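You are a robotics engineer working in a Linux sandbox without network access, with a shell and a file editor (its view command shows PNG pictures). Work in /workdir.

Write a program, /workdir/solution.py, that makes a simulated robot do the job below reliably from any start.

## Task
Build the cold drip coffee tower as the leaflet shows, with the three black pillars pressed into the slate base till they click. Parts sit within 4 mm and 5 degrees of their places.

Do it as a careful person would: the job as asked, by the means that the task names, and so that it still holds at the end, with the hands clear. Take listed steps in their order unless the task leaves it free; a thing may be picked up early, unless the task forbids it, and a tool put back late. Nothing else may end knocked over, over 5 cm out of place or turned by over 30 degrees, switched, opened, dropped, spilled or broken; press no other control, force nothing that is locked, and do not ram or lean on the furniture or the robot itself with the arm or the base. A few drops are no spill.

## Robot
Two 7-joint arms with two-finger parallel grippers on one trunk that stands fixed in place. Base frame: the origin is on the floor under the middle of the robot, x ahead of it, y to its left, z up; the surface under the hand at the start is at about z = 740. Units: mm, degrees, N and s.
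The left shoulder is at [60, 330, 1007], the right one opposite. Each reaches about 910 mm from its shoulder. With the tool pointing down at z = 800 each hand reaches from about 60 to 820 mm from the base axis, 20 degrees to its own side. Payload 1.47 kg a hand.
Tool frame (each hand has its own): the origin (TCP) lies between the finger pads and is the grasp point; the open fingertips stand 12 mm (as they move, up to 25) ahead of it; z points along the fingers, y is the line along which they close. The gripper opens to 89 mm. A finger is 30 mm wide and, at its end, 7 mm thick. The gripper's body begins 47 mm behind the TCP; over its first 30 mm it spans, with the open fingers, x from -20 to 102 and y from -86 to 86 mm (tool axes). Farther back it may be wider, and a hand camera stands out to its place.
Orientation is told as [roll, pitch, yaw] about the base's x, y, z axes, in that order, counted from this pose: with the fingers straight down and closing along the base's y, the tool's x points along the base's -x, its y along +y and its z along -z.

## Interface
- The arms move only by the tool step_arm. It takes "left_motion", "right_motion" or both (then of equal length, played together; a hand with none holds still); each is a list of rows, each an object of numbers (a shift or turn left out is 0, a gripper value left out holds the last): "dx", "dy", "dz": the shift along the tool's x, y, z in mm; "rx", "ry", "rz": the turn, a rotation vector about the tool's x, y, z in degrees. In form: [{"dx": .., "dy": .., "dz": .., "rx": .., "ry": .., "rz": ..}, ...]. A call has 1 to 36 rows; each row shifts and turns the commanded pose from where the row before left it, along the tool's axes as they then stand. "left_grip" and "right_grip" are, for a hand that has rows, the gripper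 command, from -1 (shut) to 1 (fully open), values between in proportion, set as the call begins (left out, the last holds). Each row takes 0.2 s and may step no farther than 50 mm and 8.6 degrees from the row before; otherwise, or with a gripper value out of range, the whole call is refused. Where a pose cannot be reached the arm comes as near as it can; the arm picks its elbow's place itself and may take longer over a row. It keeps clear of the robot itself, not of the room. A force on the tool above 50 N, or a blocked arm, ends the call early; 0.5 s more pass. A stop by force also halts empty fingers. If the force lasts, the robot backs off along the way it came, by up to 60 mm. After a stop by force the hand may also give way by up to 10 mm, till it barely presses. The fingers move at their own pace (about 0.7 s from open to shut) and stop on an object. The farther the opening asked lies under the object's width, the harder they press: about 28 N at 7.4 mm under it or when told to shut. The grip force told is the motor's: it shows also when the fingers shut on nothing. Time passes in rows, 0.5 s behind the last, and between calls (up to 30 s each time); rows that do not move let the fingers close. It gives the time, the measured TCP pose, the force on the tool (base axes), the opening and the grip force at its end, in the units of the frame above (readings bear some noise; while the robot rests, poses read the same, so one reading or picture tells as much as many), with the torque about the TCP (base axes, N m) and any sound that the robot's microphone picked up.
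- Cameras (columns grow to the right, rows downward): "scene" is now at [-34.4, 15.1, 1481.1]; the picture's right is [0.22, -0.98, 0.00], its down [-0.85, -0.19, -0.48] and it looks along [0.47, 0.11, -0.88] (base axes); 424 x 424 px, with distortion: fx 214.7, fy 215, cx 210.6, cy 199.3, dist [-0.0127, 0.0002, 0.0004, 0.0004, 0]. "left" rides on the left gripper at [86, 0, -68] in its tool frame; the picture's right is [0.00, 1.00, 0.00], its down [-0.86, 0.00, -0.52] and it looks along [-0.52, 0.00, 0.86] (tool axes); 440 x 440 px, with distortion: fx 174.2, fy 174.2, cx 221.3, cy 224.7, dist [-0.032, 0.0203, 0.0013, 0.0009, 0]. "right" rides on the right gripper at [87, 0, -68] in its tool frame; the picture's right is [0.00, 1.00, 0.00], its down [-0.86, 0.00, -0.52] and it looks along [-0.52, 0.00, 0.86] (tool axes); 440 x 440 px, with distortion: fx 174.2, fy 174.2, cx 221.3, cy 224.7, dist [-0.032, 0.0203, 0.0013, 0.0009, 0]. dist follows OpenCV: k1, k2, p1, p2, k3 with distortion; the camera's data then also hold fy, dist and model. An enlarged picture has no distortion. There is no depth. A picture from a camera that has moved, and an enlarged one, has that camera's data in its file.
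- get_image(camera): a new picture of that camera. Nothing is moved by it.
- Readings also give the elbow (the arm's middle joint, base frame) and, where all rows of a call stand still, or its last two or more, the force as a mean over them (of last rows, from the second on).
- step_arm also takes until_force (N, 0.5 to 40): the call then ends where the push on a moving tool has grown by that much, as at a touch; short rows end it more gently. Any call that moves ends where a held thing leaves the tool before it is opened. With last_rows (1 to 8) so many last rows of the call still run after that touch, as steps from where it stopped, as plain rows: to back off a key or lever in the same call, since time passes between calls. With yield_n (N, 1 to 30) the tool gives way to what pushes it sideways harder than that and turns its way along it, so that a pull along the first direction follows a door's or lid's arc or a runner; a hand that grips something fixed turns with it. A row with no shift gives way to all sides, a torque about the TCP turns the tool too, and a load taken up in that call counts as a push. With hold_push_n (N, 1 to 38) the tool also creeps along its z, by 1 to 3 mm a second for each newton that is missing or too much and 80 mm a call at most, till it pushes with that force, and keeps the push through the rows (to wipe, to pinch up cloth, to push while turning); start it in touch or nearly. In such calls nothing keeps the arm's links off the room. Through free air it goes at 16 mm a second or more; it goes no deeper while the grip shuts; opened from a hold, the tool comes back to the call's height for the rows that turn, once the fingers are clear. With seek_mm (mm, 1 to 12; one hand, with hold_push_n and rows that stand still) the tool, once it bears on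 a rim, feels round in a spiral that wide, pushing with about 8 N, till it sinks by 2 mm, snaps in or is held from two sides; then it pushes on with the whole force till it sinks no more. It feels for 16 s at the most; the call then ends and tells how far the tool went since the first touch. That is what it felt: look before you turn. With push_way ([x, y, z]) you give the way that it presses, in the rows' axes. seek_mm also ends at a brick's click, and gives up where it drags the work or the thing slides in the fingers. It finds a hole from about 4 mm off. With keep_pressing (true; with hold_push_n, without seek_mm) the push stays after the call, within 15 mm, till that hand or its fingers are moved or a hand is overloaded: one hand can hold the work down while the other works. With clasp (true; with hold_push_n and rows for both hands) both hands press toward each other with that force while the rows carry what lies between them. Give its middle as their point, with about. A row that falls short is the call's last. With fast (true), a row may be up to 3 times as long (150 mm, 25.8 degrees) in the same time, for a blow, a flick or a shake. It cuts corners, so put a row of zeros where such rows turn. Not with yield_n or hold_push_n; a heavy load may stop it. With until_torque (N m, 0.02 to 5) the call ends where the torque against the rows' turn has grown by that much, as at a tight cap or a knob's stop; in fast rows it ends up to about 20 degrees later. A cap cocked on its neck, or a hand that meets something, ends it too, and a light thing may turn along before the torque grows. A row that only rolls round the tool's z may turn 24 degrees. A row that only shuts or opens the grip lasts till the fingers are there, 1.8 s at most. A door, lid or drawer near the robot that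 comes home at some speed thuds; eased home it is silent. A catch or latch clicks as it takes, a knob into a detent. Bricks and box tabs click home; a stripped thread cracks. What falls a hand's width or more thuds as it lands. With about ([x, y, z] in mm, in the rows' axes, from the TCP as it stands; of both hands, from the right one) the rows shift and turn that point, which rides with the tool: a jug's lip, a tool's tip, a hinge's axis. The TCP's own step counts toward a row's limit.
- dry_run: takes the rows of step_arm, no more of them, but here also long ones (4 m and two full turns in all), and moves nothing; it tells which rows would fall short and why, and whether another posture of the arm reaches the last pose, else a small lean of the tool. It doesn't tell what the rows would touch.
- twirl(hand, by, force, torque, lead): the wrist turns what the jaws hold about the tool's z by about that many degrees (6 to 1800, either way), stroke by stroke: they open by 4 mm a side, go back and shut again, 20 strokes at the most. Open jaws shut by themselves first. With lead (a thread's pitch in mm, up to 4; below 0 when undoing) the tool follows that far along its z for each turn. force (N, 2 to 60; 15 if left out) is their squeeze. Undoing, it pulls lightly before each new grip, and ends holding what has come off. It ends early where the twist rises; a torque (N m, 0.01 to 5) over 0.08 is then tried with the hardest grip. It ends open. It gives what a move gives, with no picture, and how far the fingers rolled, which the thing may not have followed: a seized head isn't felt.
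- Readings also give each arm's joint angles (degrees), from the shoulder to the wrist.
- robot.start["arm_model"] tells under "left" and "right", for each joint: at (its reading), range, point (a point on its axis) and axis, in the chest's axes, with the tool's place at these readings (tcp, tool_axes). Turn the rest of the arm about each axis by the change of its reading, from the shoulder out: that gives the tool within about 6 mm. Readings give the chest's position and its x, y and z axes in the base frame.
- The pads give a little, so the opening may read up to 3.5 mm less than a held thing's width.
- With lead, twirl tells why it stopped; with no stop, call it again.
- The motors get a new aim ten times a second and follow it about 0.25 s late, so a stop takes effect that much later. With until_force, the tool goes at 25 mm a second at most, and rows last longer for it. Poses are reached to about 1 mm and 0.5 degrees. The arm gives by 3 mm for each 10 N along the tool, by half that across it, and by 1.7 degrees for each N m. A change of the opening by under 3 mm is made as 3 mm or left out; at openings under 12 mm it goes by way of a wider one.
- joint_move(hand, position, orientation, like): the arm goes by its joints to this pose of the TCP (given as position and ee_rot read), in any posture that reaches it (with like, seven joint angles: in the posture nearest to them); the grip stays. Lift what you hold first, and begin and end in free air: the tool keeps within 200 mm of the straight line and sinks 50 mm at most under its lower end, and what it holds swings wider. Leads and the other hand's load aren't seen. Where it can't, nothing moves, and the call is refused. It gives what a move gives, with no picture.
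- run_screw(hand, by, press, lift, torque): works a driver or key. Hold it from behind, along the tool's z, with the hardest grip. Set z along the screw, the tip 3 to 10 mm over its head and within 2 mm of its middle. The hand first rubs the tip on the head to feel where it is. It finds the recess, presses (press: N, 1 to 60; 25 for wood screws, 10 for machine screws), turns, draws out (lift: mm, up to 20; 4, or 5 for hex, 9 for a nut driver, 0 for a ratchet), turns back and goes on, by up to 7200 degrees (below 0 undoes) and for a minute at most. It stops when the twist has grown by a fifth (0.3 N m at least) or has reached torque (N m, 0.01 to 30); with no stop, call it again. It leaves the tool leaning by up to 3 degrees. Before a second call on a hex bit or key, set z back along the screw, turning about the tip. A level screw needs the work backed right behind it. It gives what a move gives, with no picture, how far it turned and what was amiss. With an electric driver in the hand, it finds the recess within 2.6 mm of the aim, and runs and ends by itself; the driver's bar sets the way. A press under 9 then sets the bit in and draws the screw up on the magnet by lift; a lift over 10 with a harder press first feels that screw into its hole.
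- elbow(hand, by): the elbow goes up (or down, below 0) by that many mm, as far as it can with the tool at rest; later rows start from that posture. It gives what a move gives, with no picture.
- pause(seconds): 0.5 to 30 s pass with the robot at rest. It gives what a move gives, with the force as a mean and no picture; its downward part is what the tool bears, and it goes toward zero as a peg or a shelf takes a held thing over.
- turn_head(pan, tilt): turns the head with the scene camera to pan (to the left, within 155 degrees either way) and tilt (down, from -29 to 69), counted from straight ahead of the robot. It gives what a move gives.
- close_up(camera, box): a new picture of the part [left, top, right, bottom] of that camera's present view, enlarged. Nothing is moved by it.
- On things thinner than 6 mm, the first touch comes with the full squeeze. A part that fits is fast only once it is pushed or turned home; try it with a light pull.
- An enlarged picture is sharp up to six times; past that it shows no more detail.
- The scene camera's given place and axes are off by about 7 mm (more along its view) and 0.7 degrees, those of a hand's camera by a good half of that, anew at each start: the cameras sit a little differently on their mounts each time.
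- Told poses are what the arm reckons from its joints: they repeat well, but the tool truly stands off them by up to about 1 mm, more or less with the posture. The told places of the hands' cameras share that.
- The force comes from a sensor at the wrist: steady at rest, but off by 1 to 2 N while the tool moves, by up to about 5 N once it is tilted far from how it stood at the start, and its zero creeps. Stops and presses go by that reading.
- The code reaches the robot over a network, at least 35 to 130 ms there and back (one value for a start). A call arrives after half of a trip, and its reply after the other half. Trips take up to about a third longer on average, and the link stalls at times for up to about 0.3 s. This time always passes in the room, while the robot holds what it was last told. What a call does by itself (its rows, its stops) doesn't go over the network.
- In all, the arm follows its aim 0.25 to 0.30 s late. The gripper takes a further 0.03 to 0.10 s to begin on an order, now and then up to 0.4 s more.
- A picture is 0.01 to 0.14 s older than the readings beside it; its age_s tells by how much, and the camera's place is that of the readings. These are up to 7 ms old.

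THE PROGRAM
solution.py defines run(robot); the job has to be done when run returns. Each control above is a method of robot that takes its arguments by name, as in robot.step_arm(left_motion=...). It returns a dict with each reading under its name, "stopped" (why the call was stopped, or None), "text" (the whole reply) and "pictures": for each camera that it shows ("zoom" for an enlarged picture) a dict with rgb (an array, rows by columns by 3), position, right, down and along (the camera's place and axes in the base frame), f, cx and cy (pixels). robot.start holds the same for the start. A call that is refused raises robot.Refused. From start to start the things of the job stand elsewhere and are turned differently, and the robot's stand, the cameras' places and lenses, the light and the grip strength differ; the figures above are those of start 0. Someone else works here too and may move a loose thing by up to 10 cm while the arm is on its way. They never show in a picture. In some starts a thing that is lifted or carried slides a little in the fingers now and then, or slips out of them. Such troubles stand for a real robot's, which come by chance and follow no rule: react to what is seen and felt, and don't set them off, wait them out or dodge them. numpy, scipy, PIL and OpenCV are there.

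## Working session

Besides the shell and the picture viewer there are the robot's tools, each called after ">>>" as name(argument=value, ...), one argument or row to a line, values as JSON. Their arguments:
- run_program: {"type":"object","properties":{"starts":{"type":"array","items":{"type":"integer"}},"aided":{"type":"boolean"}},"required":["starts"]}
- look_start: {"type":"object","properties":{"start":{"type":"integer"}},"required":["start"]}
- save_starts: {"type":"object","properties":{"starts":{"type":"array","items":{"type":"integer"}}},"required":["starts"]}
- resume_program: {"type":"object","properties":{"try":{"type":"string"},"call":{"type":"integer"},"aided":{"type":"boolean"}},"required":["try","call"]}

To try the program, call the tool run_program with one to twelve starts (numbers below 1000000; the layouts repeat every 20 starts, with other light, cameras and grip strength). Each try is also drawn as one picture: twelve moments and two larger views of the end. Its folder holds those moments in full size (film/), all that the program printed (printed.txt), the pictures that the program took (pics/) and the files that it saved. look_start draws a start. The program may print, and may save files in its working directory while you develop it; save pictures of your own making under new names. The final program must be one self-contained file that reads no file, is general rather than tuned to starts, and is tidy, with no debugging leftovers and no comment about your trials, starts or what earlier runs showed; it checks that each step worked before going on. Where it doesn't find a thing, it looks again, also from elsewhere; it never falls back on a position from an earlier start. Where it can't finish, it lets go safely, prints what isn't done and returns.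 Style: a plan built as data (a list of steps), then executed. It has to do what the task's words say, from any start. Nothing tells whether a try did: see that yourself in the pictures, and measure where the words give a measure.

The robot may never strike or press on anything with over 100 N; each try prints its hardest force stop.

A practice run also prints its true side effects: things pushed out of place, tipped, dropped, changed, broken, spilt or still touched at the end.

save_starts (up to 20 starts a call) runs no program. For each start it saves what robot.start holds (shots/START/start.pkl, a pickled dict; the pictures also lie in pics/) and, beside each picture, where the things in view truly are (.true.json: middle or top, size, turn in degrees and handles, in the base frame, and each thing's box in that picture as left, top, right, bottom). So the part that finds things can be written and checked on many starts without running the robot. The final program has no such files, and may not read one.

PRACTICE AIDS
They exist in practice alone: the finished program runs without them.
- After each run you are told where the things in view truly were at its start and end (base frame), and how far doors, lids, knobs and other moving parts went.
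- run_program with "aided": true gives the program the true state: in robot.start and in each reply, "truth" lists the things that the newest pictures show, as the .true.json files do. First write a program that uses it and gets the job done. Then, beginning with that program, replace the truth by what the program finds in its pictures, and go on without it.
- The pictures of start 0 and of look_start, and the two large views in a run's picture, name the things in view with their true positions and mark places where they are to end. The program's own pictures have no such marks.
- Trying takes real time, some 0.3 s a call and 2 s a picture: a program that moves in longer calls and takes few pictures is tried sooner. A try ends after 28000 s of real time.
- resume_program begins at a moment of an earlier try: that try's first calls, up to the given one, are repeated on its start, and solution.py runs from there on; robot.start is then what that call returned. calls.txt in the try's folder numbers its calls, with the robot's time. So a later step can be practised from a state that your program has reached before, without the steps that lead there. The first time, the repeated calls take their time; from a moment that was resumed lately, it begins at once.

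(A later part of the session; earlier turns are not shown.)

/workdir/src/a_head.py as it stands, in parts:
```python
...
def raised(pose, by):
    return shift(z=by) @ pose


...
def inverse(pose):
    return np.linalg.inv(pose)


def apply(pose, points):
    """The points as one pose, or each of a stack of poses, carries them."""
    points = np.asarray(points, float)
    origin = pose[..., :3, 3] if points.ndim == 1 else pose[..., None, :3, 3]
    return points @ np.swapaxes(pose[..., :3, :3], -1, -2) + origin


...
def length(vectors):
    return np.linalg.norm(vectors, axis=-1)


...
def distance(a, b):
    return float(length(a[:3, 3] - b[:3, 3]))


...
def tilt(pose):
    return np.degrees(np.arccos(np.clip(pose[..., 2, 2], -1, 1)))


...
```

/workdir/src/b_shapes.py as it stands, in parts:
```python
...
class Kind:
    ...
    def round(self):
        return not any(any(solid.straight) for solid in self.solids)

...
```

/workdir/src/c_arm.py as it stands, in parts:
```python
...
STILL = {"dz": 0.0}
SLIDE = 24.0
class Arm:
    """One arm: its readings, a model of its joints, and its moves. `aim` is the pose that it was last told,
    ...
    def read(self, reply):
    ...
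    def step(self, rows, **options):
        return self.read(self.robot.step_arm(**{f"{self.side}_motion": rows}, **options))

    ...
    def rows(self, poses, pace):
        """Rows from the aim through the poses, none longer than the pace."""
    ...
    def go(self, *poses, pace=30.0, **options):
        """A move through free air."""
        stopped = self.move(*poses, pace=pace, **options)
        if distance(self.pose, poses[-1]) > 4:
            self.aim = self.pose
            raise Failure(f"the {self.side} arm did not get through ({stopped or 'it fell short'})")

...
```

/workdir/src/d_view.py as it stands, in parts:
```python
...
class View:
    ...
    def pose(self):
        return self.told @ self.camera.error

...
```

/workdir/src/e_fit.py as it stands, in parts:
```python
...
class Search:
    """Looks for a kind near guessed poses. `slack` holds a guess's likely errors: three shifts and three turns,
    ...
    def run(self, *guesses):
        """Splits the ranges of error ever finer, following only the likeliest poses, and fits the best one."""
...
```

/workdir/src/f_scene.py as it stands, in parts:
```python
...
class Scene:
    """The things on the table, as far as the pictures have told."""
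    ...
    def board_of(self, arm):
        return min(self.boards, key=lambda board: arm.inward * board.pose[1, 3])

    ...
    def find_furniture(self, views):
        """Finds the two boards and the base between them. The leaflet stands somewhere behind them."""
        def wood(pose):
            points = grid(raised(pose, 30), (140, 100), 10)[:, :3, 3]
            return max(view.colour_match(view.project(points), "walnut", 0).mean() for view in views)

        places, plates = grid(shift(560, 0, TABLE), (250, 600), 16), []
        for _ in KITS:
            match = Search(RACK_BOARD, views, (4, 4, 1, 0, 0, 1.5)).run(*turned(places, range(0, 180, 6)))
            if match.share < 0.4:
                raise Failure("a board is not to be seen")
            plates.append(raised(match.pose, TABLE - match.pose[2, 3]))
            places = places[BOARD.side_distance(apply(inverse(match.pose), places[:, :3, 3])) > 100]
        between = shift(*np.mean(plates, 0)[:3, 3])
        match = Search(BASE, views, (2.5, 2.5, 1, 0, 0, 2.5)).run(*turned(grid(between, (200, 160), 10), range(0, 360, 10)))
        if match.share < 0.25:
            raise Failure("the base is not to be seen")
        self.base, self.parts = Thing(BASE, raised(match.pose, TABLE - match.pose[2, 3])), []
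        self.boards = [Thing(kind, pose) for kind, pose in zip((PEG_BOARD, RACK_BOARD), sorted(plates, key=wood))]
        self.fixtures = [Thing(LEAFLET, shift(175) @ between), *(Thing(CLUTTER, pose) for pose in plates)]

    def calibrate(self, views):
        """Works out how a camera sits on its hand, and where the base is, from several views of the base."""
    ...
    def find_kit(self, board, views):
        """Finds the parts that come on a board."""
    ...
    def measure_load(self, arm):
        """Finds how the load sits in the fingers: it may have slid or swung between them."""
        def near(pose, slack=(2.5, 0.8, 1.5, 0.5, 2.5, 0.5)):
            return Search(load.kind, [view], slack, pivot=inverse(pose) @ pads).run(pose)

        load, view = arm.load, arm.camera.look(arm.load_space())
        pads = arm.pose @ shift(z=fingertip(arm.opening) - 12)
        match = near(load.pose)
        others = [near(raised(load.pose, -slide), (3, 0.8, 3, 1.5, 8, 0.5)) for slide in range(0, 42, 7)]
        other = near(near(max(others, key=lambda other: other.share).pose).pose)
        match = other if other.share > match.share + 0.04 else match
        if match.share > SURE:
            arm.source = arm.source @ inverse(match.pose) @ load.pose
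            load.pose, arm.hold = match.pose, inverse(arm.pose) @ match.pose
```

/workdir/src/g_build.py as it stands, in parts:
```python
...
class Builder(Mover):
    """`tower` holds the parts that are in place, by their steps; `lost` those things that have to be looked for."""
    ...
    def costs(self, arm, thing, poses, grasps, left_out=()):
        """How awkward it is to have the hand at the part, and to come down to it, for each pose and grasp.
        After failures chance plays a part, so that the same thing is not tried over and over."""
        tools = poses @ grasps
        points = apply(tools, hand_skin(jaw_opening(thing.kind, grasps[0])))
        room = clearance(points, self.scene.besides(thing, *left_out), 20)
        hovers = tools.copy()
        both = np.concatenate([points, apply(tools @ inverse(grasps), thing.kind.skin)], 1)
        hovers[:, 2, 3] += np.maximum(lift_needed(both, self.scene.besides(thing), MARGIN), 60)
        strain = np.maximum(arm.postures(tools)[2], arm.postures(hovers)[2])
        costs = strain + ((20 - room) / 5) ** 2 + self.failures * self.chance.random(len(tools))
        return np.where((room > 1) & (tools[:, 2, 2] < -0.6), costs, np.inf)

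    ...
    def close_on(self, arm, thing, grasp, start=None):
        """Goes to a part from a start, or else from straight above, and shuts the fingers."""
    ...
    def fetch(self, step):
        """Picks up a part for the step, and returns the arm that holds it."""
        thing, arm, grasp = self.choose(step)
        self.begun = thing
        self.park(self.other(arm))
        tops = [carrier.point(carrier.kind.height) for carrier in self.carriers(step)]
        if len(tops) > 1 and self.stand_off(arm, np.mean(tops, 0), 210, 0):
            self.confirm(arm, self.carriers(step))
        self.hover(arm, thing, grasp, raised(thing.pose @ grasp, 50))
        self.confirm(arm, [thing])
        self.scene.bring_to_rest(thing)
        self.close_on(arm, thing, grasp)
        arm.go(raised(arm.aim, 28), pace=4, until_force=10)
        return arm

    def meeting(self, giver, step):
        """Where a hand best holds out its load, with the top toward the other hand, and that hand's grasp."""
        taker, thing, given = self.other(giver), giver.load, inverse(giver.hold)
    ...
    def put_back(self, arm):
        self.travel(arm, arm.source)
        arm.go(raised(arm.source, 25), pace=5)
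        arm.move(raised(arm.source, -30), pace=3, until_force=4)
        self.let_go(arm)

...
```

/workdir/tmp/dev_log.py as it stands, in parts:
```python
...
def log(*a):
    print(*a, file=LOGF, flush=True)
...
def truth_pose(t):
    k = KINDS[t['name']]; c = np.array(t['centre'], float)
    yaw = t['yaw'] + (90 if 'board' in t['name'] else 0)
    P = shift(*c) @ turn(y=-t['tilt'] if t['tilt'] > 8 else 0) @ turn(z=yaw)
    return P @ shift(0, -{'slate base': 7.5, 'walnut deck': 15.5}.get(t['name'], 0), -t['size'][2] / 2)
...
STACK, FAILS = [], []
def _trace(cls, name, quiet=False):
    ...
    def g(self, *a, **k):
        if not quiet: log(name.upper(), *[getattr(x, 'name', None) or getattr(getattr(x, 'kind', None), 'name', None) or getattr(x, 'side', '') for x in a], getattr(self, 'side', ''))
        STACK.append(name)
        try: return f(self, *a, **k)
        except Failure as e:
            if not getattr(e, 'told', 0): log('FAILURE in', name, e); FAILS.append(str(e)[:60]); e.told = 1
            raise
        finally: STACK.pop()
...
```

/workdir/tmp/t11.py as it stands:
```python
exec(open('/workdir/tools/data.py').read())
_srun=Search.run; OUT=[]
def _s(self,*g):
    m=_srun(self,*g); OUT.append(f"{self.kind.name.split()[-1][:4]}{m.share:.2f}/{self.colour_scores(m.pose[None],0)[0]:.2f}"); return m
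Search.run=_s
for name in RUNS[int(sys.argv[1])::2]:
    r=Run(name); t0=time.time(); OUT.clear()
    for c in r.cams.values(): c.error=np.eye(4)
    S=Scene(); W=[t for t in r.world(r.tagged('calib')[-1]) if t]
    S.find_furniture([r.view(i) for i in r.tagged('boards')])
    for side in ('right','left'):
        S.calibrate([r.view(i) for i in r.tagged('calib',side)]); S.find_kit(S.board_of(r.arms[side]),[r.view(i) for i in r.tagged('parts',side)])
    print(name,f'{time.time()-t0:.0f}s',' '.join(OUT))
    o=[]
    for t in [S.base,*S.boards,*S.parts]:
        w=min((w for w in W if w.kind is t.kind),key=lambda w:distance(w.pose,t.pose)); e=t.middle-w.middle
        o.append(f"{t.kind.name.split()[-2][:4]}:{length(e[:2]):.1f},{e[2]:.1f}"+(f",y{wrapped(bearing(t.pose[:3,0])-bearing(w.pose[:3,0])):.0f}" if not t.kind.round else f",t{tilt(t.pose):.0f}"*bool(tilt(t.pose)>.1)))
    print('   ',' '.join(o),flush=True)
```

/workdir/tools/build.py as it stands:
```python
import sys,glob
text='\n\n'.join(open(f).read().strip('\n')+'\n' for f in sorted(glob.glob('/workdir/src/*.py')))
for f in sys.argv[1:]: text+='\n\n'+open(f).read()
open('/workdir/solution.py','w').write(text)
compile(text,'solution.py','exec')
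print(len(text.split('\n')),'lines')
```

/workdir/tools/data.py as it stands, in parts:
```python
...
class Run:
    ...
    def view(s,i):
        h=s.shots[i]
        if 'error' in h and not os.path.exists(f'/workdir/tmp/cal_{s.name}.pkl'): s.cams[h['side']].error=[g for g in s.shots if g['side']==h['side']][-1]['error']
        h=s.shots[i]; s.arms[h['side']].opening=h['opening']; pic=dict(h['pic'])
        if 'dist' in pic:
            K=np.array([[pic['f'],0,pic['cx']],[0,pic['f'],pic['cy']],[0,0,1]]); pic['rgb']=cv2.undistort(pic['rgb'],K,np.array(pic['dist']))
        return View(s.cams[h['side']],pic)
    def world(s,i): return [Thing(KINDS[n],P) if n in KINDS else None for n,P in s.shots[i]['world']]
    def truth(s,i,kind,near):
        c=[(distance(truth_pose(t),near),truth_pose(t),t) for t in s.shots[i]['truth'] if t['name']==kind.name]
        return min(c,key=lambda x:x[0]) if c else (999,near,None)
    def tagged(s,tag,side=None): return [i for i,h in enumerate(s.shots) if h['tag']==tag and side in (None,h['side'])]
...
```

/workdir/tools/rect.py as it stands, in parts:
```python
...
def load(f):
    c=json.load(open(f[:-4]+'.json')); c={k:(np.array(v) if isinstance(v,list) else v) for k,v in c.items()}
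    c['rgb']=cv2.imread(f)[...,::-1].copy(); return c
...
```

```bash
cd /workdir && cat > tools/sub.py <<'E'
def sub(f,a,b,n=1):
    s=open(f).read(); assert s.count(a)>=1,(f,a); open(f,'w').write(s.replace(a,b) if n==0 else s.replace(a,b,n))
E
python3 - <<'E'
exec(open('tools/sub.py').read())
sub('src/f_scene.py','''            arm.source = arm.source @ inverse(match.pose) @ load.pose
            load.pose, arm.hold = match.pose, inverse(arm.pose) @ match.pose''','''            load.pose, hold = match.pose, inverse(arm.pose) @ match.pose
            arm.source, arm.hold = arm.source @ arm.hold @ inverse(hold), hold''')
sub('src/g_build.py','''apply(tools @ inverse(grasps), thing.kind.skin)], 1)''','''apply(tools @ inverse(grasps), thing.kind.skin) - (0, 0, SLIDE)], 1)''')
sub('src/g_build.py','''        self.close_on(arm, thing, grasp)
        arm.go(raised(arm.aim, 28), pace=4, until_force=10)''','''        try:
            self.close_on(arm, thing, grasp)
        except Failure:
            self.lost.append(thing)
            raise
        arm.go(raised(arm.aim, 28), pace=4, until_force=10)''')
sub('src/g_build.py','''        arm.go(raised(arm.source, 25), pace=5)
''','')
E
cat > tmp/u3.py <<'E'
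"""survey test on runs of the new program: u3.py run..."""
exec(open('/workdir/tools/data.py').read())
_srun=Search.run; OUT=[]
def _s(self,*g):
    m=_srun(self,*g)
    if len(g)>1: OUT.append(f"{self.kind.name.split()[-1][:4]}{m.share:.2f}")
    return m
Search.run=_s
for name in sys.argv[1:]:
    r=Run(name); t0=time.time(); OUT.clear()
    V=[r.view(i) for i in range(14)]
    for c in r.cams.values(): c.error=np.eye(4)
    S=Scene(); S.find_furniture(V[:2])
    for side,k in (('right',2),('left',8)):
        S.calibrate(V[k+2:k+6]); S.find_kit(S.board_of(r.arms[side]),V[k:k+2])
    print(name,f'{time.time()-t0:.0f}s',' '.join(OUT))
    T=[t for h in r.shots[:14] for t in h['truth']]; o=[]
    for t in [S.base,*S.parts]:
        w=min((truth_pose(w) for w in T if w['name']==t.kind.name),key=lambda w:distance(w,t.pose)); e=t.middle-apply(w,(0,0,t.kind.height/2))
        o.append(f"{t.kind.name.split()[-2][:4]}:{length(e[:2]):.1f},{e[2]:.1f}")
    print('   ',' '.join(o),flush=True)
E
(python3 tmp/u3.py 014_start0 014_start5 > tmp/f0.txt 2>&1; python3 tmp/t11.py 1 >> tmp/f0.txt 2>&1) & (python3 tmp/u3.py 014_start3 014_start8 > tmp/f1.txt 2>&1;  python3 tmp/t11.py 0 >> tmp/f1.txt 2>&1); wait; cat tmp/f0.txt tmp/f1.txt | cut -c1-250
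```

```text
014_start0 43s boar0.62 boar0.76 base0.68 pill0.57 pill0.55 pill0.47 cup0.59 tank0.41 lid0.65 scre0.62 beak0.47 pill0.55 pill0.55 pill0.47 deck0.77 deck0.77
    slat:0.5,0.1 bras:0.3,0.5 bras:0.4,0.5 bras:0.5,0.5 grou:0.7,0.5 wate:0.6,0.0 tank:0.5,0.5 drip:1.8,0.0 glas:0.6,0.0 blac:1.9,0.0 blac:0.9,0.0 blac:1.1,0.0 waln:1.4,0.0 waln:0.2,0.0
014_start5 43s boar0.62 boar0.73 base0.56 pill0.55 pill0.54 pill0.42 cup0.56 tank0.49 lid0.61 scre0.54 beak0.55 pill0.47 pill0.45 pill0.44 deck0.64 deck0.62
    slat:1.3,0.1 bras:1.3,0.5 bras:1.6,0.5 bras:1.4,0.5 grou:1.6,0.5 wate:1.5,0.0 tank:1.5,0.5 drip:0.2,0.0 glas:2.4,0.0 blac:3.1,0.0 blac:1.6,0.0 blac:1.9,0.0 waln:0.5,0.0 waln:1.5,0.0
012_start21 50s boar0.60/0.65 boar0.73/0.32 base0.57/0.31 base0.75/0.52 base0.77/0.42 base0.75/0.48 base0.77/0.53 base0.75/0.52 base0.77/0.42 base0.75/0.46 base0.76/0.53 boar0.65/0.60 pill0.58/0.77 pill0.54/0.77 pill0.46/0.88 cup0.59/0.65 tank0.47/0.
    slat:0.8,0.2,y-0 peg:1.5,0.0,y0 rack:1.4,0.0,y-0 bras:3.0,0.5 bras:2.2,0.5 bras:1.9,0.5 grou:1.5,0.5 wate:1.4,0.0 tank:2.4,0.5 drip:2.5,-0.9,t19 glas:1.8,0.0 blac:1.5,0.0 blac:1.3,0.0 blac:0.8,0.0 waln:1.4,0.0,y-0 waln:1.1,0.0,y-0
012_start66 53s boar0.52/0.36 boar0.72/0.24 base0.40/0.49 base0.67/0.80 base0.73/0.76 base0.73/0.79 base0.73/0.84 base0.67/0.80 base0.73/0.76 base0.73/0.78 base0.73/0.84 boar0.64/0.62 pill0.57/0.76 pill0.54/0.70 pill0.42/0.84 cup0.57/0.70 tank0.42/0.
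    slat:0.9,0.1,y1 peg:0.4,0.0,y-1 rack:0.7,0.0,y1 bras:1.9,0.5 bras:1.4,0.5 bras:0.8,0.5 grou:1.0,0.5 wate:1.3,0.0 tank:2.2,-1.4,t14 drip:3.7,0.0 glas:1.2,0.0 blac:1.7,0.0 blac:2.0,0.0 blac:0.5,0.0 waln:0.3,0.0,y1 waln:1.8,0.0,y1
012_start109 47s boar0.60/0.59 boar0.49/0.36 base0.60/0.40 base0.75/0.68 base0.80/0.61 base0.78/0.63 base0.79/0.72 base0.76/0.68 base0.80/0.61 base0.78/0.62 base0.79/0.73 boar0.71/0.74 pill0.59/0.80 pill0.56/0.74 pill0.45/0.88 cup0.61/0.74 tank0.48/0
    slat:0.4,-0.1,y0 peg:0.0,0.0,y-1 rack:0.9,0.0,y-0 bras:0.9,0.5 bras:1.1,0.5 bras:0.8,0.5 grou:0.4,0.5 wate:0.5,0.0 tank:0.5,0.5 drip:1.2,0.0 glas:0.7,0.0 blac:0.4,0.0 blac:1.6,0.0 blac:0.2,0.0 waln:0.5,0.0,y-0 waln:1.8,0.0,y-0
012_start156 49s boar0.54/0.50 boar0.60/0.40 base0.35/0.30 base0.74/0.75 base0.76/0.66 base0.74/0.71 base0.74/0.74 base0.74/0.76 base0.76/0.67 base0.74/0.71 base0.74/0.74 boar0.67/0.76 pill0.57/0.74 pill0.52/0.74 pill0.42/0.84 cup0.54/0.72 tank0.40/0
    slat:0.7,-0.1,y-0 peg:0.9,0.0,y-0 rack:0.8,0.0,y-0 bras:0.9,0.5 bras:1.1,0.5 bras:1.0,0.5 grou:0.5,0.5 wate:0.5,0.0 tank:0.0,0.5 drip:0.0,0.0 glas:0.9,0.0 blac:0.4,0.0 blac:1.6,0.0 blac:1.2,0.0 waln:0.4,0.0,y-0 waln:0.5,0.0,y-0
014_start3 44s boar0.53 boar0.55 base0.44 pill0.57 pill0.55 pill0.43 cup0.60 tank0.45 lid0.62 scre0.61 beak0.49 pill0.55 pill0.53 pill0.50 deck0.69 deck0.71
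    slat:1.5,-0.1 bras:1.5,0.5 bras:1.5,0.5 bras:0.9,0.5 grou:1.0,0.5 wate:1.3,0.0 tank:1.9,0.5 drip:0.8,0.0 glas:1.5,0.0 blac:2.3,0.0 blac:3.8,0.0 blac:2.6,0.0 waln:1.3,0.0 waln:1.1,0.0
014_start8 42s boar0.66 boar0.45 base0.52 pill0.57 pill0.56 pill0.48 cup0.62 tank0.50 lid0.61 scre0.62 beak0.60 pill0.55 pill0.54 pill0.52 deck0.76 deck0.73
    slat:0.5,-0.1 bras:1.4,0.5 bras:1.4,0.5 bras:1.8,0.5 grou:1.4,0.5 wate:1.6,0.0 tank:1.5,0.5 drip:1.1,0.0 glas:2.0,0.0 blac:1.6,0.0 blac:1.3,0.0 blac:1.1,0.0 waln:0.8,0.0 waln:1.4,0.0
011_start0 53s boar0.60/0.44 boar0.75/0.22 base0.63/0.54 base0.77/0.82 base0.77/0.76 base0.76/0.76 base0.74/0.83 base0.77/0.82 base0.77/0.76 base0.76/0.76 base0.74/0.83 boar0.71/0.62 pill0.56/0.74 pill0.52/0.67 pill0.46/0.84 cup0.57/0.71 tank0.41/0.6
    slat:0.8,-0.2,y1 peg:0.5,0.0,y-0 rack:1.5,0.0,y0 bras:1.3,0.5 bras:0.8,0.5 bras:0.4,0.5 grou:0.6,0.5 wate:0.5,0.0 tank:0.4,0.5 drip:1.2,0.0 glas:0.6,0.0 blac:0.7,0.0 blac:2.1,0.0 blac:1.2,0.0 waln:1.7,0.0,y0 waln:0.6,0.0,y0
012_start42 50s boar0.51/0.58 boar0.72/0.30 base0.55/0.46 base0.76/0.83 base0.77/0.70 base0.78/0.75 base0.77/0.81 base0.76/0.83 base0.77/0.70 base0.78/0.75 base0.77/0.81 boar0.71/0.64 pill0.55/0.78 pill0.51/0.71 pill0.45/0.85 cup0.60/0.65 tank0.44/0.
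    slat:1.7,-0.1,y-0 peg:0.4,0.0,y-0 rack:1.3,0.0,y-0 bras:1.5,0.5 bras:0.9,0.5 bras:1.1,0.5 grou:0.2,0.5 wate:0.7,0.0 tank:0.6,0.5 drip:0.5,0.0 glas:1.6,0.0 blac:1.3,0.0 blac:0.5,0.0 blac:1.0,0.0 waln:1.5,0.0,y-0 waln:1.5,0.0,y-0
012_start87 45s boar0.59/0.57 boar0.76/0.28 base0.54/0.40 base0.75/0.75 base0.76/0.69 base0.76/0.72 base0.76/0.83 base0.75/0.75 base0.76/0.69 base0.76/0.72 base0.76/0.83 boar0.74/0.68 pill0.55/0.80 pill0.55/0.72 pill0.44/0.88 cup0.58/0.71 tank0.47/0.
    slat:1.4,-0.0,y-0 peg:2.0,0.0,y0 rack:1.4,0.0,y-0 bras:2.0,0.5 bras:2.2,0.5 bras:1.7,0.5 grou:1.9,0.5 wate:1.6,0.0 tank:2.9,0.5 drip:1.8,0.0 glas:2.1,0.0 blac:1.3,0.0 blac:1.2,0.0 blac:2.0,0.0 waln:1.6,0.0,y-0 waln:1.6,0.0,y-0
012_start133 50s boar0.58/0.68 boar0.74/0.29 base0.56/0.33 base0.76/0.60 base0.78/0.47 base0.79/0.47 base0.76/0.63 base0.75/0.60 base0.78/0.47 base0.79/0.46 base0.76/0.63 boar0.71/0.69 pill0.55/0.71 pill0.54/0.69 pill0.42/0.83 cup0.58/0.69 tank0.47/0
    slat:1.9,-0.3,y0 peg:0.6,0.0,y-0 rack:1.4,0.0,y-0 bras:1.0,0.5 bras:0.5,0.5 bras:0.3,0.5 grou:0.5,0.5 wate:0.5,0.0 tank:0.8,0.5 drip:1.3,0.0,t4 glas:0.6,0.0 blac:1.2,0.0 blac:1.1,0.0 blac:0.9,0.0 waln:1.2,0.0,y-0 waln:1.1,0.0,y-0
012_start179 48s boar0.49/0.44 boar0.51/0.42 base0.44/0.51 base0.77/0.77 base0.80/0.77 base0.78/0.76 base0.78/0.79 base0.77/0.77 base0.80/0.76 base0.79/0.76 base0.78/0.79 boar0.66/0.66 pill0.56/0.76 pill0.55/0.70 pill0.45/0.84 cup0.59/0.67 tank0.46/0
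    slat:2.3,0.3,y-0 peg:0.2,0.0,y0 rack:1.0,0.0,y0 bras:1.4,0.5 bras:1.5,0.5 bras:2.0,0.5 grou:0.6,0.5 wate:1.4,0.0 tank:1.0,0.5 drip:1.3,0.0 glas:1.3,0.0 blac:1.4,0.0 blac:0.4,0.0 blac:0.8,0.0 waln:0.8,0.0,y0 waln:1.1,0.0,y-0
```

```bash
cd /workdir && sed -i 's/if match.share < 0.4:/if match.share < SURE:/' src/f_scene.py && cat > tmp/u4.py <<'E'
"""measure_load on recorded shots"""
exec(open('/workdir/tools/data.py').read())
_srun=Search.run; OUT=[]
def _s(self,*g):
    m=_srun(self,*g); OUT.append(f"{m.share:.2f}"); return m
Search.run=_s
for name in sys.argv[1:]:
    R=Run(name)
    for i in R.tagged('measure_load'):
        h=R.shots[i]; v=R.view(i); arm=R.arms[h['side']]; load=R.world(i)[h['load']]; OUT.clear(); t0=time.time()
        arm.load,arm.hold,arm.pose,arm.source=load,h['hold'],load.pose@inverse(h['hold']),np.eye(4); arm.camera.look=lambda p:v
        before=load.middle; Scene().measure_load(arm); t=R.truth(i,load.kind,load.pose)
        print(name[4:],i,load.kind.name[:12],' '.join(OUT),'moved',(load.middle-before).round(1),'err',(load.middle-apply(t[1],(0,0,load.kind.height/2))).round(1),round(tilt(load.pose),1),t[2]['tilt'],f'{time.time()-t0:.0f}s',flush=True)
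E
python3 tmp/u4.py 014_start0 014_start5 > tmp/f0.txt 2>&1 & python3 tmp/u4.py 014_start3 014_start8 > tmp/f1.txt 2>&1; wait; cat tmp/f0.txt tmp/f1.txt | cut -c1-250
```

```text
start0 16 glass beaker 0.61 0.61 0.60 0.45 0.45 0.42 0.40 0.61 0.61 moved [ 0.5 -0.1 -0.3] err [-0.3 -0.9 -0.3] 0.4 0 2s
start0 20 black pillar 0.60 0.60 0.43 0.33 0.31 0.24 0.22 0.60 0.60 moved [-0.8  0.1  0.5] err [-0.4 -0.1  1.2] 0.2 0 4s
start0 27 black pillar 0.54 0.53 0.43 0.39 0.38 0.33 0.25 0.54 0.54 moved [-0.7  0.9  0.9] err [-0.5  1.   0.5] 0.2 0 4s
start0 34 black pillar 0.57 0.58 0.53 0.29 0.29 0.24 0.20 0.58 0.59 moved [ 0.2 -0.6  0.3] err [0.8 1.5 0.7] 0.5 0 4s
start0 42 walnut deck 0.77 0.77 0.76 0.21 0.15 0.15 0.13 0.77 0.77 moved [-0.5  0.7  0.9] err [-0.1  0.7  1. ] 0.3 0 2s
start0 46 grounds cup 0.61 0.61 0.60 0.37 0.38 0.24 0.31 0.61 0.61 moved [ 0.4  0.  -0.2] err [-0.4 -1.  -0.1] 0.9 1 7s
start0 54 drip screen 0.64 0.64 0.56 0.36 0.29 0.36 0.33 0.64 0.64 moved [ 0.  -0.6 -0.1] err [-0.6 -0.6  0. ] 0.4 0 2s
start0 58 brass pillar 0.64 0.64 0.59 0.36 0.27 0.30 0.25 0.64 0.64 moved [ 0.3  0.  -0. ] err [-0.1 -0.2  0.5] 0.1 0 2s
start0 62 brass pillar 0.65 0.65 0.62 0.32 0.35 0.32 0.28 0.65 0.65 moved [-0.2  0.   0.2] err [-0.4  0.3 -0.4] 0.4 0 2s
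start0 66 brass pillar 0.60 0.60 0.58 0.41 0.24 0.25 0.23 0.60 0.60 moved [ 0.1 -0.2 -0. ] err [-0.3 -0.9 -0.5] 0.5 0 2s
start0 71 walnut deck 0.74 0.74 0.74 0.22 0.18 0.18 0.16 0.74 0.74 moved [-0.1  0.6  1.5] err [0.2 0.  1.4] 0.2 0 2s
start0 75 water tank 0.51 0.52 0.37 0.26 0.22 0.22 0.20 0.52 0.52 moved [ 0.1 -0.3  0.1] err [ 0.1 -0.8  0.2] 0.2 0 3s
start0 79 tank lid 0.67 0.67 0.65 0.37 0.25 0.21 0.19 0.67 0.67 moved [-0.2 -0.2  0.1] err [-0.1 -0.8 -0.3] 0.2 0 5s
start5 30 glass beaker 0.61 0.62 0.54 0.43 0.40 0.40 0.40 0.62 0.62 moved [1.2 0.7 0.4] err [-0.2  0.9  0.6] 0.4 0 2s
start5 34 black pillar 0.40 0.40 0.37 0.23 0.21 0.19 0.18 0.40 0.40 moved [0.9 0.3 0.3] err [0.9 1.6 0.3] 0.6 1 4s
start5 39 black pillar 0.48 0.44 0.45 0.24 0.25 0.22 0.19 0.47 0.47 moved [ 0.7 -0.1 -0. ] err [-0.2  0.3 -0.3] 0.3 0 4s
start5 46 black pillar 0.51 0.52 0.49 0.31 0.27 0.23 0.20 0.52 0.52 moved [0.7 0.6 0.3] err [ 0.5  1.7 -0.5] 0.2 0 4s
start3 16 glass beaker 0.57 0.57 0.52 0.43 0.39 0.37 0.37 0.57 0.57 moved [-0.1  0.3  0.2] err [-1.   0.8  0.5] 0.3 0 2s
start3 20 black pillar 0.57 0.57 0.40 0.31 0.29 0.24 0.21 0.58 0.58 moved [-0.2 -0.5  0.3] err [-0.7 -0.1 -0.1] 0.3 1 4s
start3 27 black pillar 0.54 0.55 0.51 0.32 0.27 0.24 0.20 0.55 0.55 moved [-1.2 -0.3  0.6] err [-1.7 -0.9 -0.1] 0.6 0 4s
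start3 32 black pillar 0.55 0.55 0.54 0.35 0.31 0.29 0.26 0.56 0.56 moved [ 0.  -0.3  0.1] err [-2.2  0.2  0.3] 0.2 0 4s
start3 40 walnut deck 0.67 0.67 0.67 0.23 0.20 0.16 0.14 0.67 0.67 moved [-0.9 -0.6  0.5] err [-1.5 -0.6  0.5] 0.6 1 2s
start3 44 grounds cup 0.60 0.60 0.59 0.42 0.42 0.31 0.33 0.60 0.60 moved [-0.4  0.8  0.3] err [0.  1.3 0.6] 0.1 0 7s
start3 48 drip screen 0.69 0.69 0.58 0.29 0.26 0.29 0.27 0.69 0.70 moved [-1.4 -0.2  0.1] err [-1.2  0.4  0. ] 0.9 0 2s
start3 52 brass pillar 0.70 0.70 0.66 0.31 0.27 0.27 0.28 0.71 0.71 moved [-0.8  0.5 -0.1] err [-0.8 -0.2  0.4] 0.6 1 2s
start3 56 brass pillar 0.66 0.68 0.56 0.29 0.30 0.29 0.28 0.69 0.69 moved [-0.3  0.9  0.4] err [-1.3  0.7  0.2] 0.1 0 2s
start3 60 brass pillar 0.56 0.57 0.54 0.27 0.18 0.19 0.19 0.58 0.58 moved [ 0.2 -1.   0.3] err [ 0.1 -0.9  0.5] 0.4 0 2s
start3 65 walnut deck 0.65 0.65 0.65 0.23 0.16 0.16 0.16 0.65 0.65 moved [-0.5 -1.1 -0.6] err [-1.1 -1.  -0.1] 0.8 1 2s
start3 69 water tank 0.48 0.48 0.36 0.20 0.20 0.17 0.15 0.48 0.48 moved [-0.3  0.4  0.7] err [-0.3  0.5  0.8] 0.1 0 3s
start3 73 tank lid 0.60 0.60 0.55 0.26 0.16 0.15 0.15 0.59 0.59 moved [-1.   0.1  0.5] err [-1.3  0.6  0.1] 0.0 0 4s
start8 16 glass beaker 0.53 0.53 0.48 0.37 0.36 0.28 0.27 0.53 0.53 moved [ 0.6 -0.7  0.8] err [0.4 0.1 0.7] 0.2 0 1s
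start8 20 black pillar 0.59 0.59 0.56 0.35 0.31 0.27 0.24 0.60 0.60 moved [ 1.7  0.4 -0. ] err [-0.6  0.5 -0. ] 0.4 0 4s
start8 25 black pillar 0.59 0.59 0.57 0.31 0.28 0.25 0.23 0.59 0.59 moved [0.  1.6 0.6] err [0.4 0.7 0.7] 0.2 0 4s
start8 32 black pillar 0.55 0.55 0.54 0.33 0.30 0.26 0.22 0.56 0.56 moved [0.2 0.4 0.3] err [-0.3  0.2 -0.4] 0.1 0 4s
start8 38 walnut deck 0.72 0.73 0.72 0.22 0.21 0.18 0.19 0.73 0.73 moved [1.  0.6 0.2] err [0.6 0.1 0.8] 0.5 1 2s
start8 42 grounds cup 0.61 0.61 0.60 0.39 0.32 0.29 0.22 0.61 0.61 moved [ 0.7  1.1 -0. ] err [-0.  -0.6  0.5] 0.4 1 7s
start8 46 drip screen 0.63 0.64 0.62 0.33 0.18 0.22 0.19 0.65 0.65 moved [ 0.5  0.6 -0.6] err [-0.2  1.7 -0.4] 0.7 1 1s
start8 50 brass pillar 0.64 0.64 0.61 0.33 0.29 0.27 0.25 0.64 0.65 moved [ 0.4 -0.4  0. ] err [ 0.1  0.3 -0.1] 0.4 1 2s
start8 54 brass pillar 0.59 0.60 0.57 0.31 0.25 0.21 0.22 0.60 0.60 moved [0.4 0.1 0.4] err [-0.3 -0.1 -0.4] 0.4 0 2s
start8 58 brass pillar 0.31 0.34 0.45 0.66 0.70 0.64 0.47 0.71 0.71 moved [ -0.1  -1.3 -21.9] err [-0.2 -0.5 -0.1] 3.0 3 2s
start8 60 brass pillar 0.41 0.41 0.56 0.62 0.58 0.33 0.30 0.63 0.63 moved [ -0.2  -0.8 -11.5] err [ 0.4 -0.3  0.8] 6.8 7 2s
start8 62 brass pillar 0.45 0.45 0.61 0.66 0.63 0.38 0.27 0.66 0.66 moved [ -1.   -1.2 -11.9] err [0.9 0.2 0.6] 3.8 4 2s
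start8 64 brass pillar 0.41 0.44 0.59 0.65 0.42 0.33 0.30 0.65 0.65 moved [ -1.1  -1.1 -11.3] err [-0.1  0.1  0.7] 5.3 5 2s
```

```bash
cd /workdir && cat > tmp/dev_drop.py <<'E'
# ---- dev: lets the load fall now and then
DROP = dict(rng=None, armed=False, done=set(), p=0.35)
_co = Builder.carry_out
def _co2(self, step):
    if DROP['rng'] is None: DROP['rng'] = np.random.default_rng(int(abs(SPY.start['pictures']['left']['rgb'].astype(int).sum())))
    if step.name not in DROP['done']:
        DROP['done'].add(step.name); DROP['armed'] = DROP['rng'].random() < DROP['p']
    return _co(self, step)
Builder.carry_out = _co2
_st = Arm.step
def _st2(self, rows, **o):
    if DROP['armed'] and self.load and 'put' in STACK and len(rows) > 8 and not o:
        DROP['armed'] = False; k = int(DROP['rng'].integers(1, len(rows) - 1)); g = f'{self.side}_grip'
        log('INJECT DROP', self.load.kind.name, k, len(rows)); FAILS.append('DROP')
        _st(self, rows[:k]); _st(self, [STILL], **{g: float(min(1, (self.opening + 8) / 44.5 - 1))}); _st(self, [STILL], **{g: -1.0})
        return _st(self, rows[k:])
    return _st(self, rows, **o)
Arm.step = _st2
E
sed -i "s/FAILS.append(str(e)\[:60\])/FAILS.append(str(e)[4:44])/" tmp/dev_log.py && python3 tools/build.py tmp/dev_log.py tmp/dev_drop.py
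```

```text
1539 lines
```

>>> run_program(
  starts=[4,10,11,12],
  aided=true,
)

```text
start 4: the program ran to its end; ended at 1322 s after 251 calls; force stops 0; side effects: tower low1 on the floor; picture: runs/015_start4/film.png
truly, at the start (base frame, mm): slate base middle [459.0, 56.0, 755.0], turned -4.0 degrees; brass pillar middle [411.0, -110.0, 797.0], turned -90.0 degrees; brass pillar middle [521.0, -110.0, 797.0], turned -90.0 degrees; brass pillar middle [631.0, -110.0, 797.0], turned -90.0 degrees; walnut deck middle [439.0, 365.0, 765.0], turned -90.0 degrees; walnut deck middle [603.0, 365.0, 765.0], turned -90.0 degrees; glass beaker middle [588.0, -195.0, 782.0], turned -170.0 degrees; grounds cup middle [533.0, -289.0, 797.0], turned -90.0 degrees; drip screen middle [488.0, -171.0, 761.0], turned 143.0 degrees; water tank middle [629.0, -289.0, 800.0], turned -90.0 degrees; tank lid middle [362.0, -266.0, 763.0], turned 0.0 degrees; black pillar middle [411.0, 230.0, 815.0], turned -90.0 degrees; black pillar middle [521.0, 230.0, 815.0], turned -90.0 degrees; black pillar middle [631.0, 230.0, 815.0], turned -90.0 degrees; bamboo peg board middle [521.0, -205.0, 763.0], turned -90.0 degrees; bamboo rack board middle [521.0, 325.0, 751.0], turned -90.0 degrees
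truly, at the end (base frame, mm): slate base middle [459.0, 56.0, 755.0], turned -4.0 degrees; brass pillar middle [411.0, -110.0, 797.0], turned -90.0 degrees; brass pillar middle [521.0, -110.0, 797.0], turned -90.0 degrees; brass pillar middle [631.0, -110.0, 797.0], turned -90.0 degrees; walnut deck middle [439.0, 365.0, 765.0], turned -90.0 degrees; walnut deck middle [603.0, 365.0, 765.0], turned -90.0 degrees; glass beaker middle [459.0, 49.0, 798.0], turned -170.0 degrees; grounds cup middle [533.0, -289.0, 797.0], turned -90.0 degrees; drip screen middle [488.0, -171.0, 761.0], turned 143.0 degrees; water tank middle [629.0, -289.0, 800.0], turned -90.0 degrees; tank lid middle [362.0, -266.0, 763.0], turned 0.0 degrees; black pillar middle [411.0, 230.0, 815.0], turned -90.0 degrees; black pillar middle [353.0, -503.0, 9.0], turned 107.0 degrees; black pillar middle [631.0, 230.0, 815.0], turned -90.0 degrees; bamboo peg board middle [521.0, -205.0, 763.0], turned -90.0 degrees; bamboo rack board middle [521.0, 325.0, 751.0], turned -90.0 degrees
Gave up: the black pillar is not where it was. Not done: first black pillar, second black pillar, third black pillar, lower deck, grounds cup, drip screen, first brass pillar, second brass pillar, third brass pillar, upper deck, water tank, lid.
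calls 251 clock 1321.8 cpu 910 pics 91 failures ['glass beaker is not where it was', 'DROP', 'black pillar slipped out of the fingers', 'black pillar is nowhere to be seen', 'black pillar is nowhere to be seen', 'black pillar is not where it was', 'black pillar is nowhere to be seen', 'black pillar is nowhere to be seen', 'black pillar is not where it was', 'black pillar is not where it was']

start 10: the program ran to its end; ended at 859 s after 335 calls; force stops 0; side effects: tower screen broken; picture: runs/015_start10/film.png
truly, at the start (base frame, mm): slate base middle [578.0, 111.0, 755.0], turned 24.0 degrees; brass pillar middle [509.0, -59.0, 797.0], turned -88.0 degrees; brass pillar middle [619.0, -56.0, 797.0], turned -88.0 degrees; brass pillar middle [729.0, -53.0, 797.0], turned -88.0 degrees; walnut deck middle [540.0, 408.0, 765.0], turned -87.0 degrees; walnut deck middle [703.0, 416.0, 765.0], turned -87.0 degrees; glass beaker middle [714.0, -146.0, 782.0], turned -107.0 degrees; grounds cup middle [636.0, -235.0, 797.0], turned -88.0 degrees; drip screen middle [489.0, -122.0, 761.0], turned -38.0 degrees; water tank middle [732.0, -232.0, 800.0], turned -88.0 degrees; tank lid middle [484.0, -209.0, 763.0], turned 50.0 degrees; black pillar middle [518.0, 271.0, 815.0], turned -87.0 degrees; black pillar middle [628.0, 277.0, 815.0], turned -87.0 degrees; black pillar middle [738.0, 282.0, 815.0], turned -87.0 degrees; bamboo peg board middle [622.0, -151.0, 763.0], turned -88.0 degrees; bamboo rack board middle [623.0, 372.0, 751.0], turned -87.0 degrees
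truly, at the end (base frame, mm): slate base middle [578.0, 111.0, 755.0], turned 24.0 degrees; brass pillar middle [509.0, -59.0, 797.0], turned -88.0 degrees; brass pillar middle [619.0, -56.0, 797.0], turned -88.0 degrees; brass pillar middle [729.0, -53.0, 797.0], turned -88.0 degrees; walnut deck middle [575.0, 118.0, 864.0], turned 25.0 degrees; walnut deck middle [703.0, 416.0, 765.0], turned -87.0 degrees; glass beaker middle [582.0, 105.0, 798.0], turned -159.0 degrees; grounds cup middle [582.0, 105.0, 881.0], turned 20.0 degrees; drip screen middle [-5110.0, -8802.0, -60010.0], turned -169.0 degrees; water tank middle [732.0, -232.0, 800.0], turned -88.0 degrees; tank lid middle [484.0, -209.0, 763.0], turned 50.0 degrees; black pillar middle [647.0, 110.0, 817.0], turned 59.0 degrees; black pillar middle [534.0, 59.0, 817.0], turned -101.0 degrees; black pillar middle [558.0, 155.0, 817.0], turned -149.0 degrees; bamboo peg board middle [622.0, -151.0, 763.0], turned -88.0 degrees; bamboo rack board middle [623.0, 372.0, 751.0], turned -87.0 degrees
Gave up: the right arm did not get through (out of reach). Not done: drip screen, first brass pillar, second brass pillar, third brass pillar, upper deck, water tank, lid.
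calls 335 clock 859.0 cpu 318 pics 90 failures ['DROP', 'drip screen slipped out of the fingers', 'drip screen is not where it was', 'drip screen is not where it was', 'drip screen is not where it was', 'drip screen is not where it was', 'drip screen is not where it was', 'drip screen is not where it was', 'right arm did not get through (out of re']

start 11: the program ran to its end; ended at 530 s after 150 calls; force stops 0; side effects: none; picture: runs/015_start11/film.png
truly, at the start (base frame, mm): slate base middle [525.0, 106.0, 755.0], turned 9.0 degrees; brass pillar middle [411.0, -60.0, 797.0], turned -90.0 degrees; brass pillar middle [521.0, -60.0, 797.0], turned -90.0 degrees; brass pillar middle [631.0, -60.0, 797.0], turned -90.0 degrees; walnut deck middle [439.0, 415.0, 765.0], turned -90.0 degrees; walnut deck middle [603.0, 415.0, 765.0], turned -90.0 degrees; glass beaker middle [621.0, -140.0, 782.0], turned -90.0 degrees; grounds cup middle [533.0, -239.0, 797.0], turned -90.0 degrees; drip screen middle [543.0, -119.0, 761.0], turned 6.0 degrees; water tank middle [629.0, -239.0, 800.0], turned -90.0 degrees; tank lid middle [374.0, -244.0, 763.0], turned 125.0 degrees; black pillar middle [411.0, 280.0, 815.0], turned -90.0 degrees; black pillar middle [521.0, 280.0, 815.0], turned -90.0 degrees; black pillar middle [631.0, 280.0, 815.0], turned -90.0 degrees; bamboo peg board middle [521.0, -155.0, 763.0], turned -90.0 degrees; bamboo rack board middle [521.0, 375.0, 751.0], turned -90.0 degrees
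truly, at the end (base frame, mm): slate base middle [525.0, 106.0, 755.0], turned 9.0 degrees; brass pillar middle [411.0, -60.0, 797.0], turned -90.0 degrees; brass pillar middle [521.0, -60.0, 797.0], turned -90.0 degrees; brass pillar middle [631.0, -60.0, 797.0], turned -90.0 degrees; walnut deck middle [439.0, 415.0, 765.0], turned -90.0 degrees; walnut deck middle [603.0, 415.0, 765.0], turned -90.0 degrees; glass beaker middle [526.0, 97.0, 798.0], turned -120.0 degrees; grounds cup middle [533.0, -239.0, 797.0], turned -90.0 degrees; drip screen middle [543.0, -119.0, 761.0], turned 6.0 degrees; water tank middle [629.0, -239.0, 800.0], turned -90.0 degrees; tank lid middle [374.0, -244.0, 763.0], turned 125.0 degrees; black pillar middle [411.0, 280.0, 815.0], turned -90.0 degrees; black pillar middle [521.0, 280.0, 815.0], turned -90.0 degrees; black pillar middle [534.0, 105.0, 825.0], turned -52.0 degrees; bamboo peg board middle [521.0, -155.0, 763.0], turned -90.0 degrees; bamboo rack board middle [521.0, 375.0, 751.0], turned -90.0 degrees
Gave up: the left arm did not get through (stopped in row 7 (left hand): the force on the tool changed by as much as was asked; the commanded pose now lies on the row's line, as far along as the tool got). Not done: first black pillar, second black pillar, third black pillar, lower deck, grounds cup, drip screen, first brass pillar, second brass pillar, third brass pillar, upper deck, water tank, lid.
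calls 150 clock 530.1 cpu 277 pics 40 failures ['DROP', 'black pillar slipped out of the fingers', 'black pillar is not where it was', 'left arm did not get through (stopped in', 'left arm did not get through (stopped in', 'left arm did not get through (stopped in', 'left arm did not get through (stopped in', 'left arm did not get through (stopped in', 'left arm did not get through (stopped in']

start 12: the program ran to its end; ended at 731 s after 218 calls; force stops 0; side effects: none; picture: runs/015_start12/film.png
truly, at the start (base frame, mm): slate base middle [502.0, 106.0, 755.0], turned 62.0 degrees; brass pillar middle [411.0, -60.0, 797.0], turned -90.0 degrees; brass pillar middle [521.0, -60.0, 797.0], turned -90.0 degrees; brass pillar middle [631.0, -60.0, 797.0], turned -90.0 degrees; walnut deck middle [448.0, 423.0, 765.0], turned -90.0 degrees; walnut deck middle [612.0, 425.0, 765.0], turned -90.0 degrees; glass beaker middle [621.0, -140.0, 782.0], turned -90.0 degrees; grounds cup middle [533.0, -239.0, 797.0], turned -90.0 degrees; drip screen middle [514.0, -129.0, 761.0], turned 74.0 degrees; water tank middle [629.0, -239.0, 800.0], turned -90.0 degrees; tank lid middle [382.0, -146.0, 763.0], turned -169.0 degrees; black pillar middle [420.0, 288.0, 815.0], turned -90.0 degrees; black pillar middle [530.0, 289.0, 815.0], turned -90.0 degrees; black pillar middle [640.0, 290.0, 815.0], turned -90.0 degrees; bamboo peg board middle [521.0, -155.0, 763.0], turned -90.0 degrees; bamboo rack board middle [530.0, 384.0, 751.0], turned -90.0 degrees
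truly, at the end (base frame, mm): slate base middle [502.0, 106.0, 755.0], turned 62.0 degrees; brass pillar middle [411.0, -60.0, 797.0], turned -90.0 degrees; brass pillar middle [521.0, -60.0, 797.0], turned -90.0 degrees; brass pillar middle [631.0, -60.0, 797.0], turned -90.0 degrees; walnut deck middle [448.0, 423.0, 765.0], turned -90.0 degrees; walnut deck middle [612.0, 424.0, 765.0], turned -90.0 degrees; glass beaker middle [509.0, 101.0, 798.0], turned 60.0 degrees; grounds cup middle [533.0, -239.0, 797.0], turned -90.0 degrees; drip screen middle [514.0, -129.0, 761.0], turned 74.0 degrees; water tank middle [629.0, -239.0, 800.0], turned -90.0 degrees; tank lid middle [382.0, -146.0, 763.0], turned -169.0 degrees; black pillar middle [499.0, 37.0, 817.0], turned 169.0 degrees; black pillar middle [557.0, 146.0, 817.0], turned 78.0 degrees; black pillar middle [525.0, 238.0, 749.0], turned -103.0 degrees; bamboo peg board middle [521.0, -155.0, 763.0], turned -90.0 degrees; bamboo rack board middle [530.0, 384.0, 751.0], turned -90.0 degrees
Gave up: no hand can bring the black pillar to its place. Not done: third black pillar, lower deck, grounds cup, drip screen, first brass pillar, second brass pillar, third brass pillar, upper deck, water tank, lid.
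calls 218 clock 730.6 cpu 392 pics 51 failures ['DROP', 'black pillar slipped out of the fingers', 'black pillar is not where it was', 'black pillar is not where it was', 'black pillar is not where it was', 'DROP', 'black pillar slipped out of the fingers', 'and can bring the black pillar to its pl', 'and can bring the black pillar to its pl', 'and can bring the black pillar to its pl', 'and can bring the black pillar to its pl', 'and can bring the black pillar to its pl', 'and can bring the black pillar to its pl', 'and can bring the black pillar to its pl', 'and can bring the black pillar to its pl']
```

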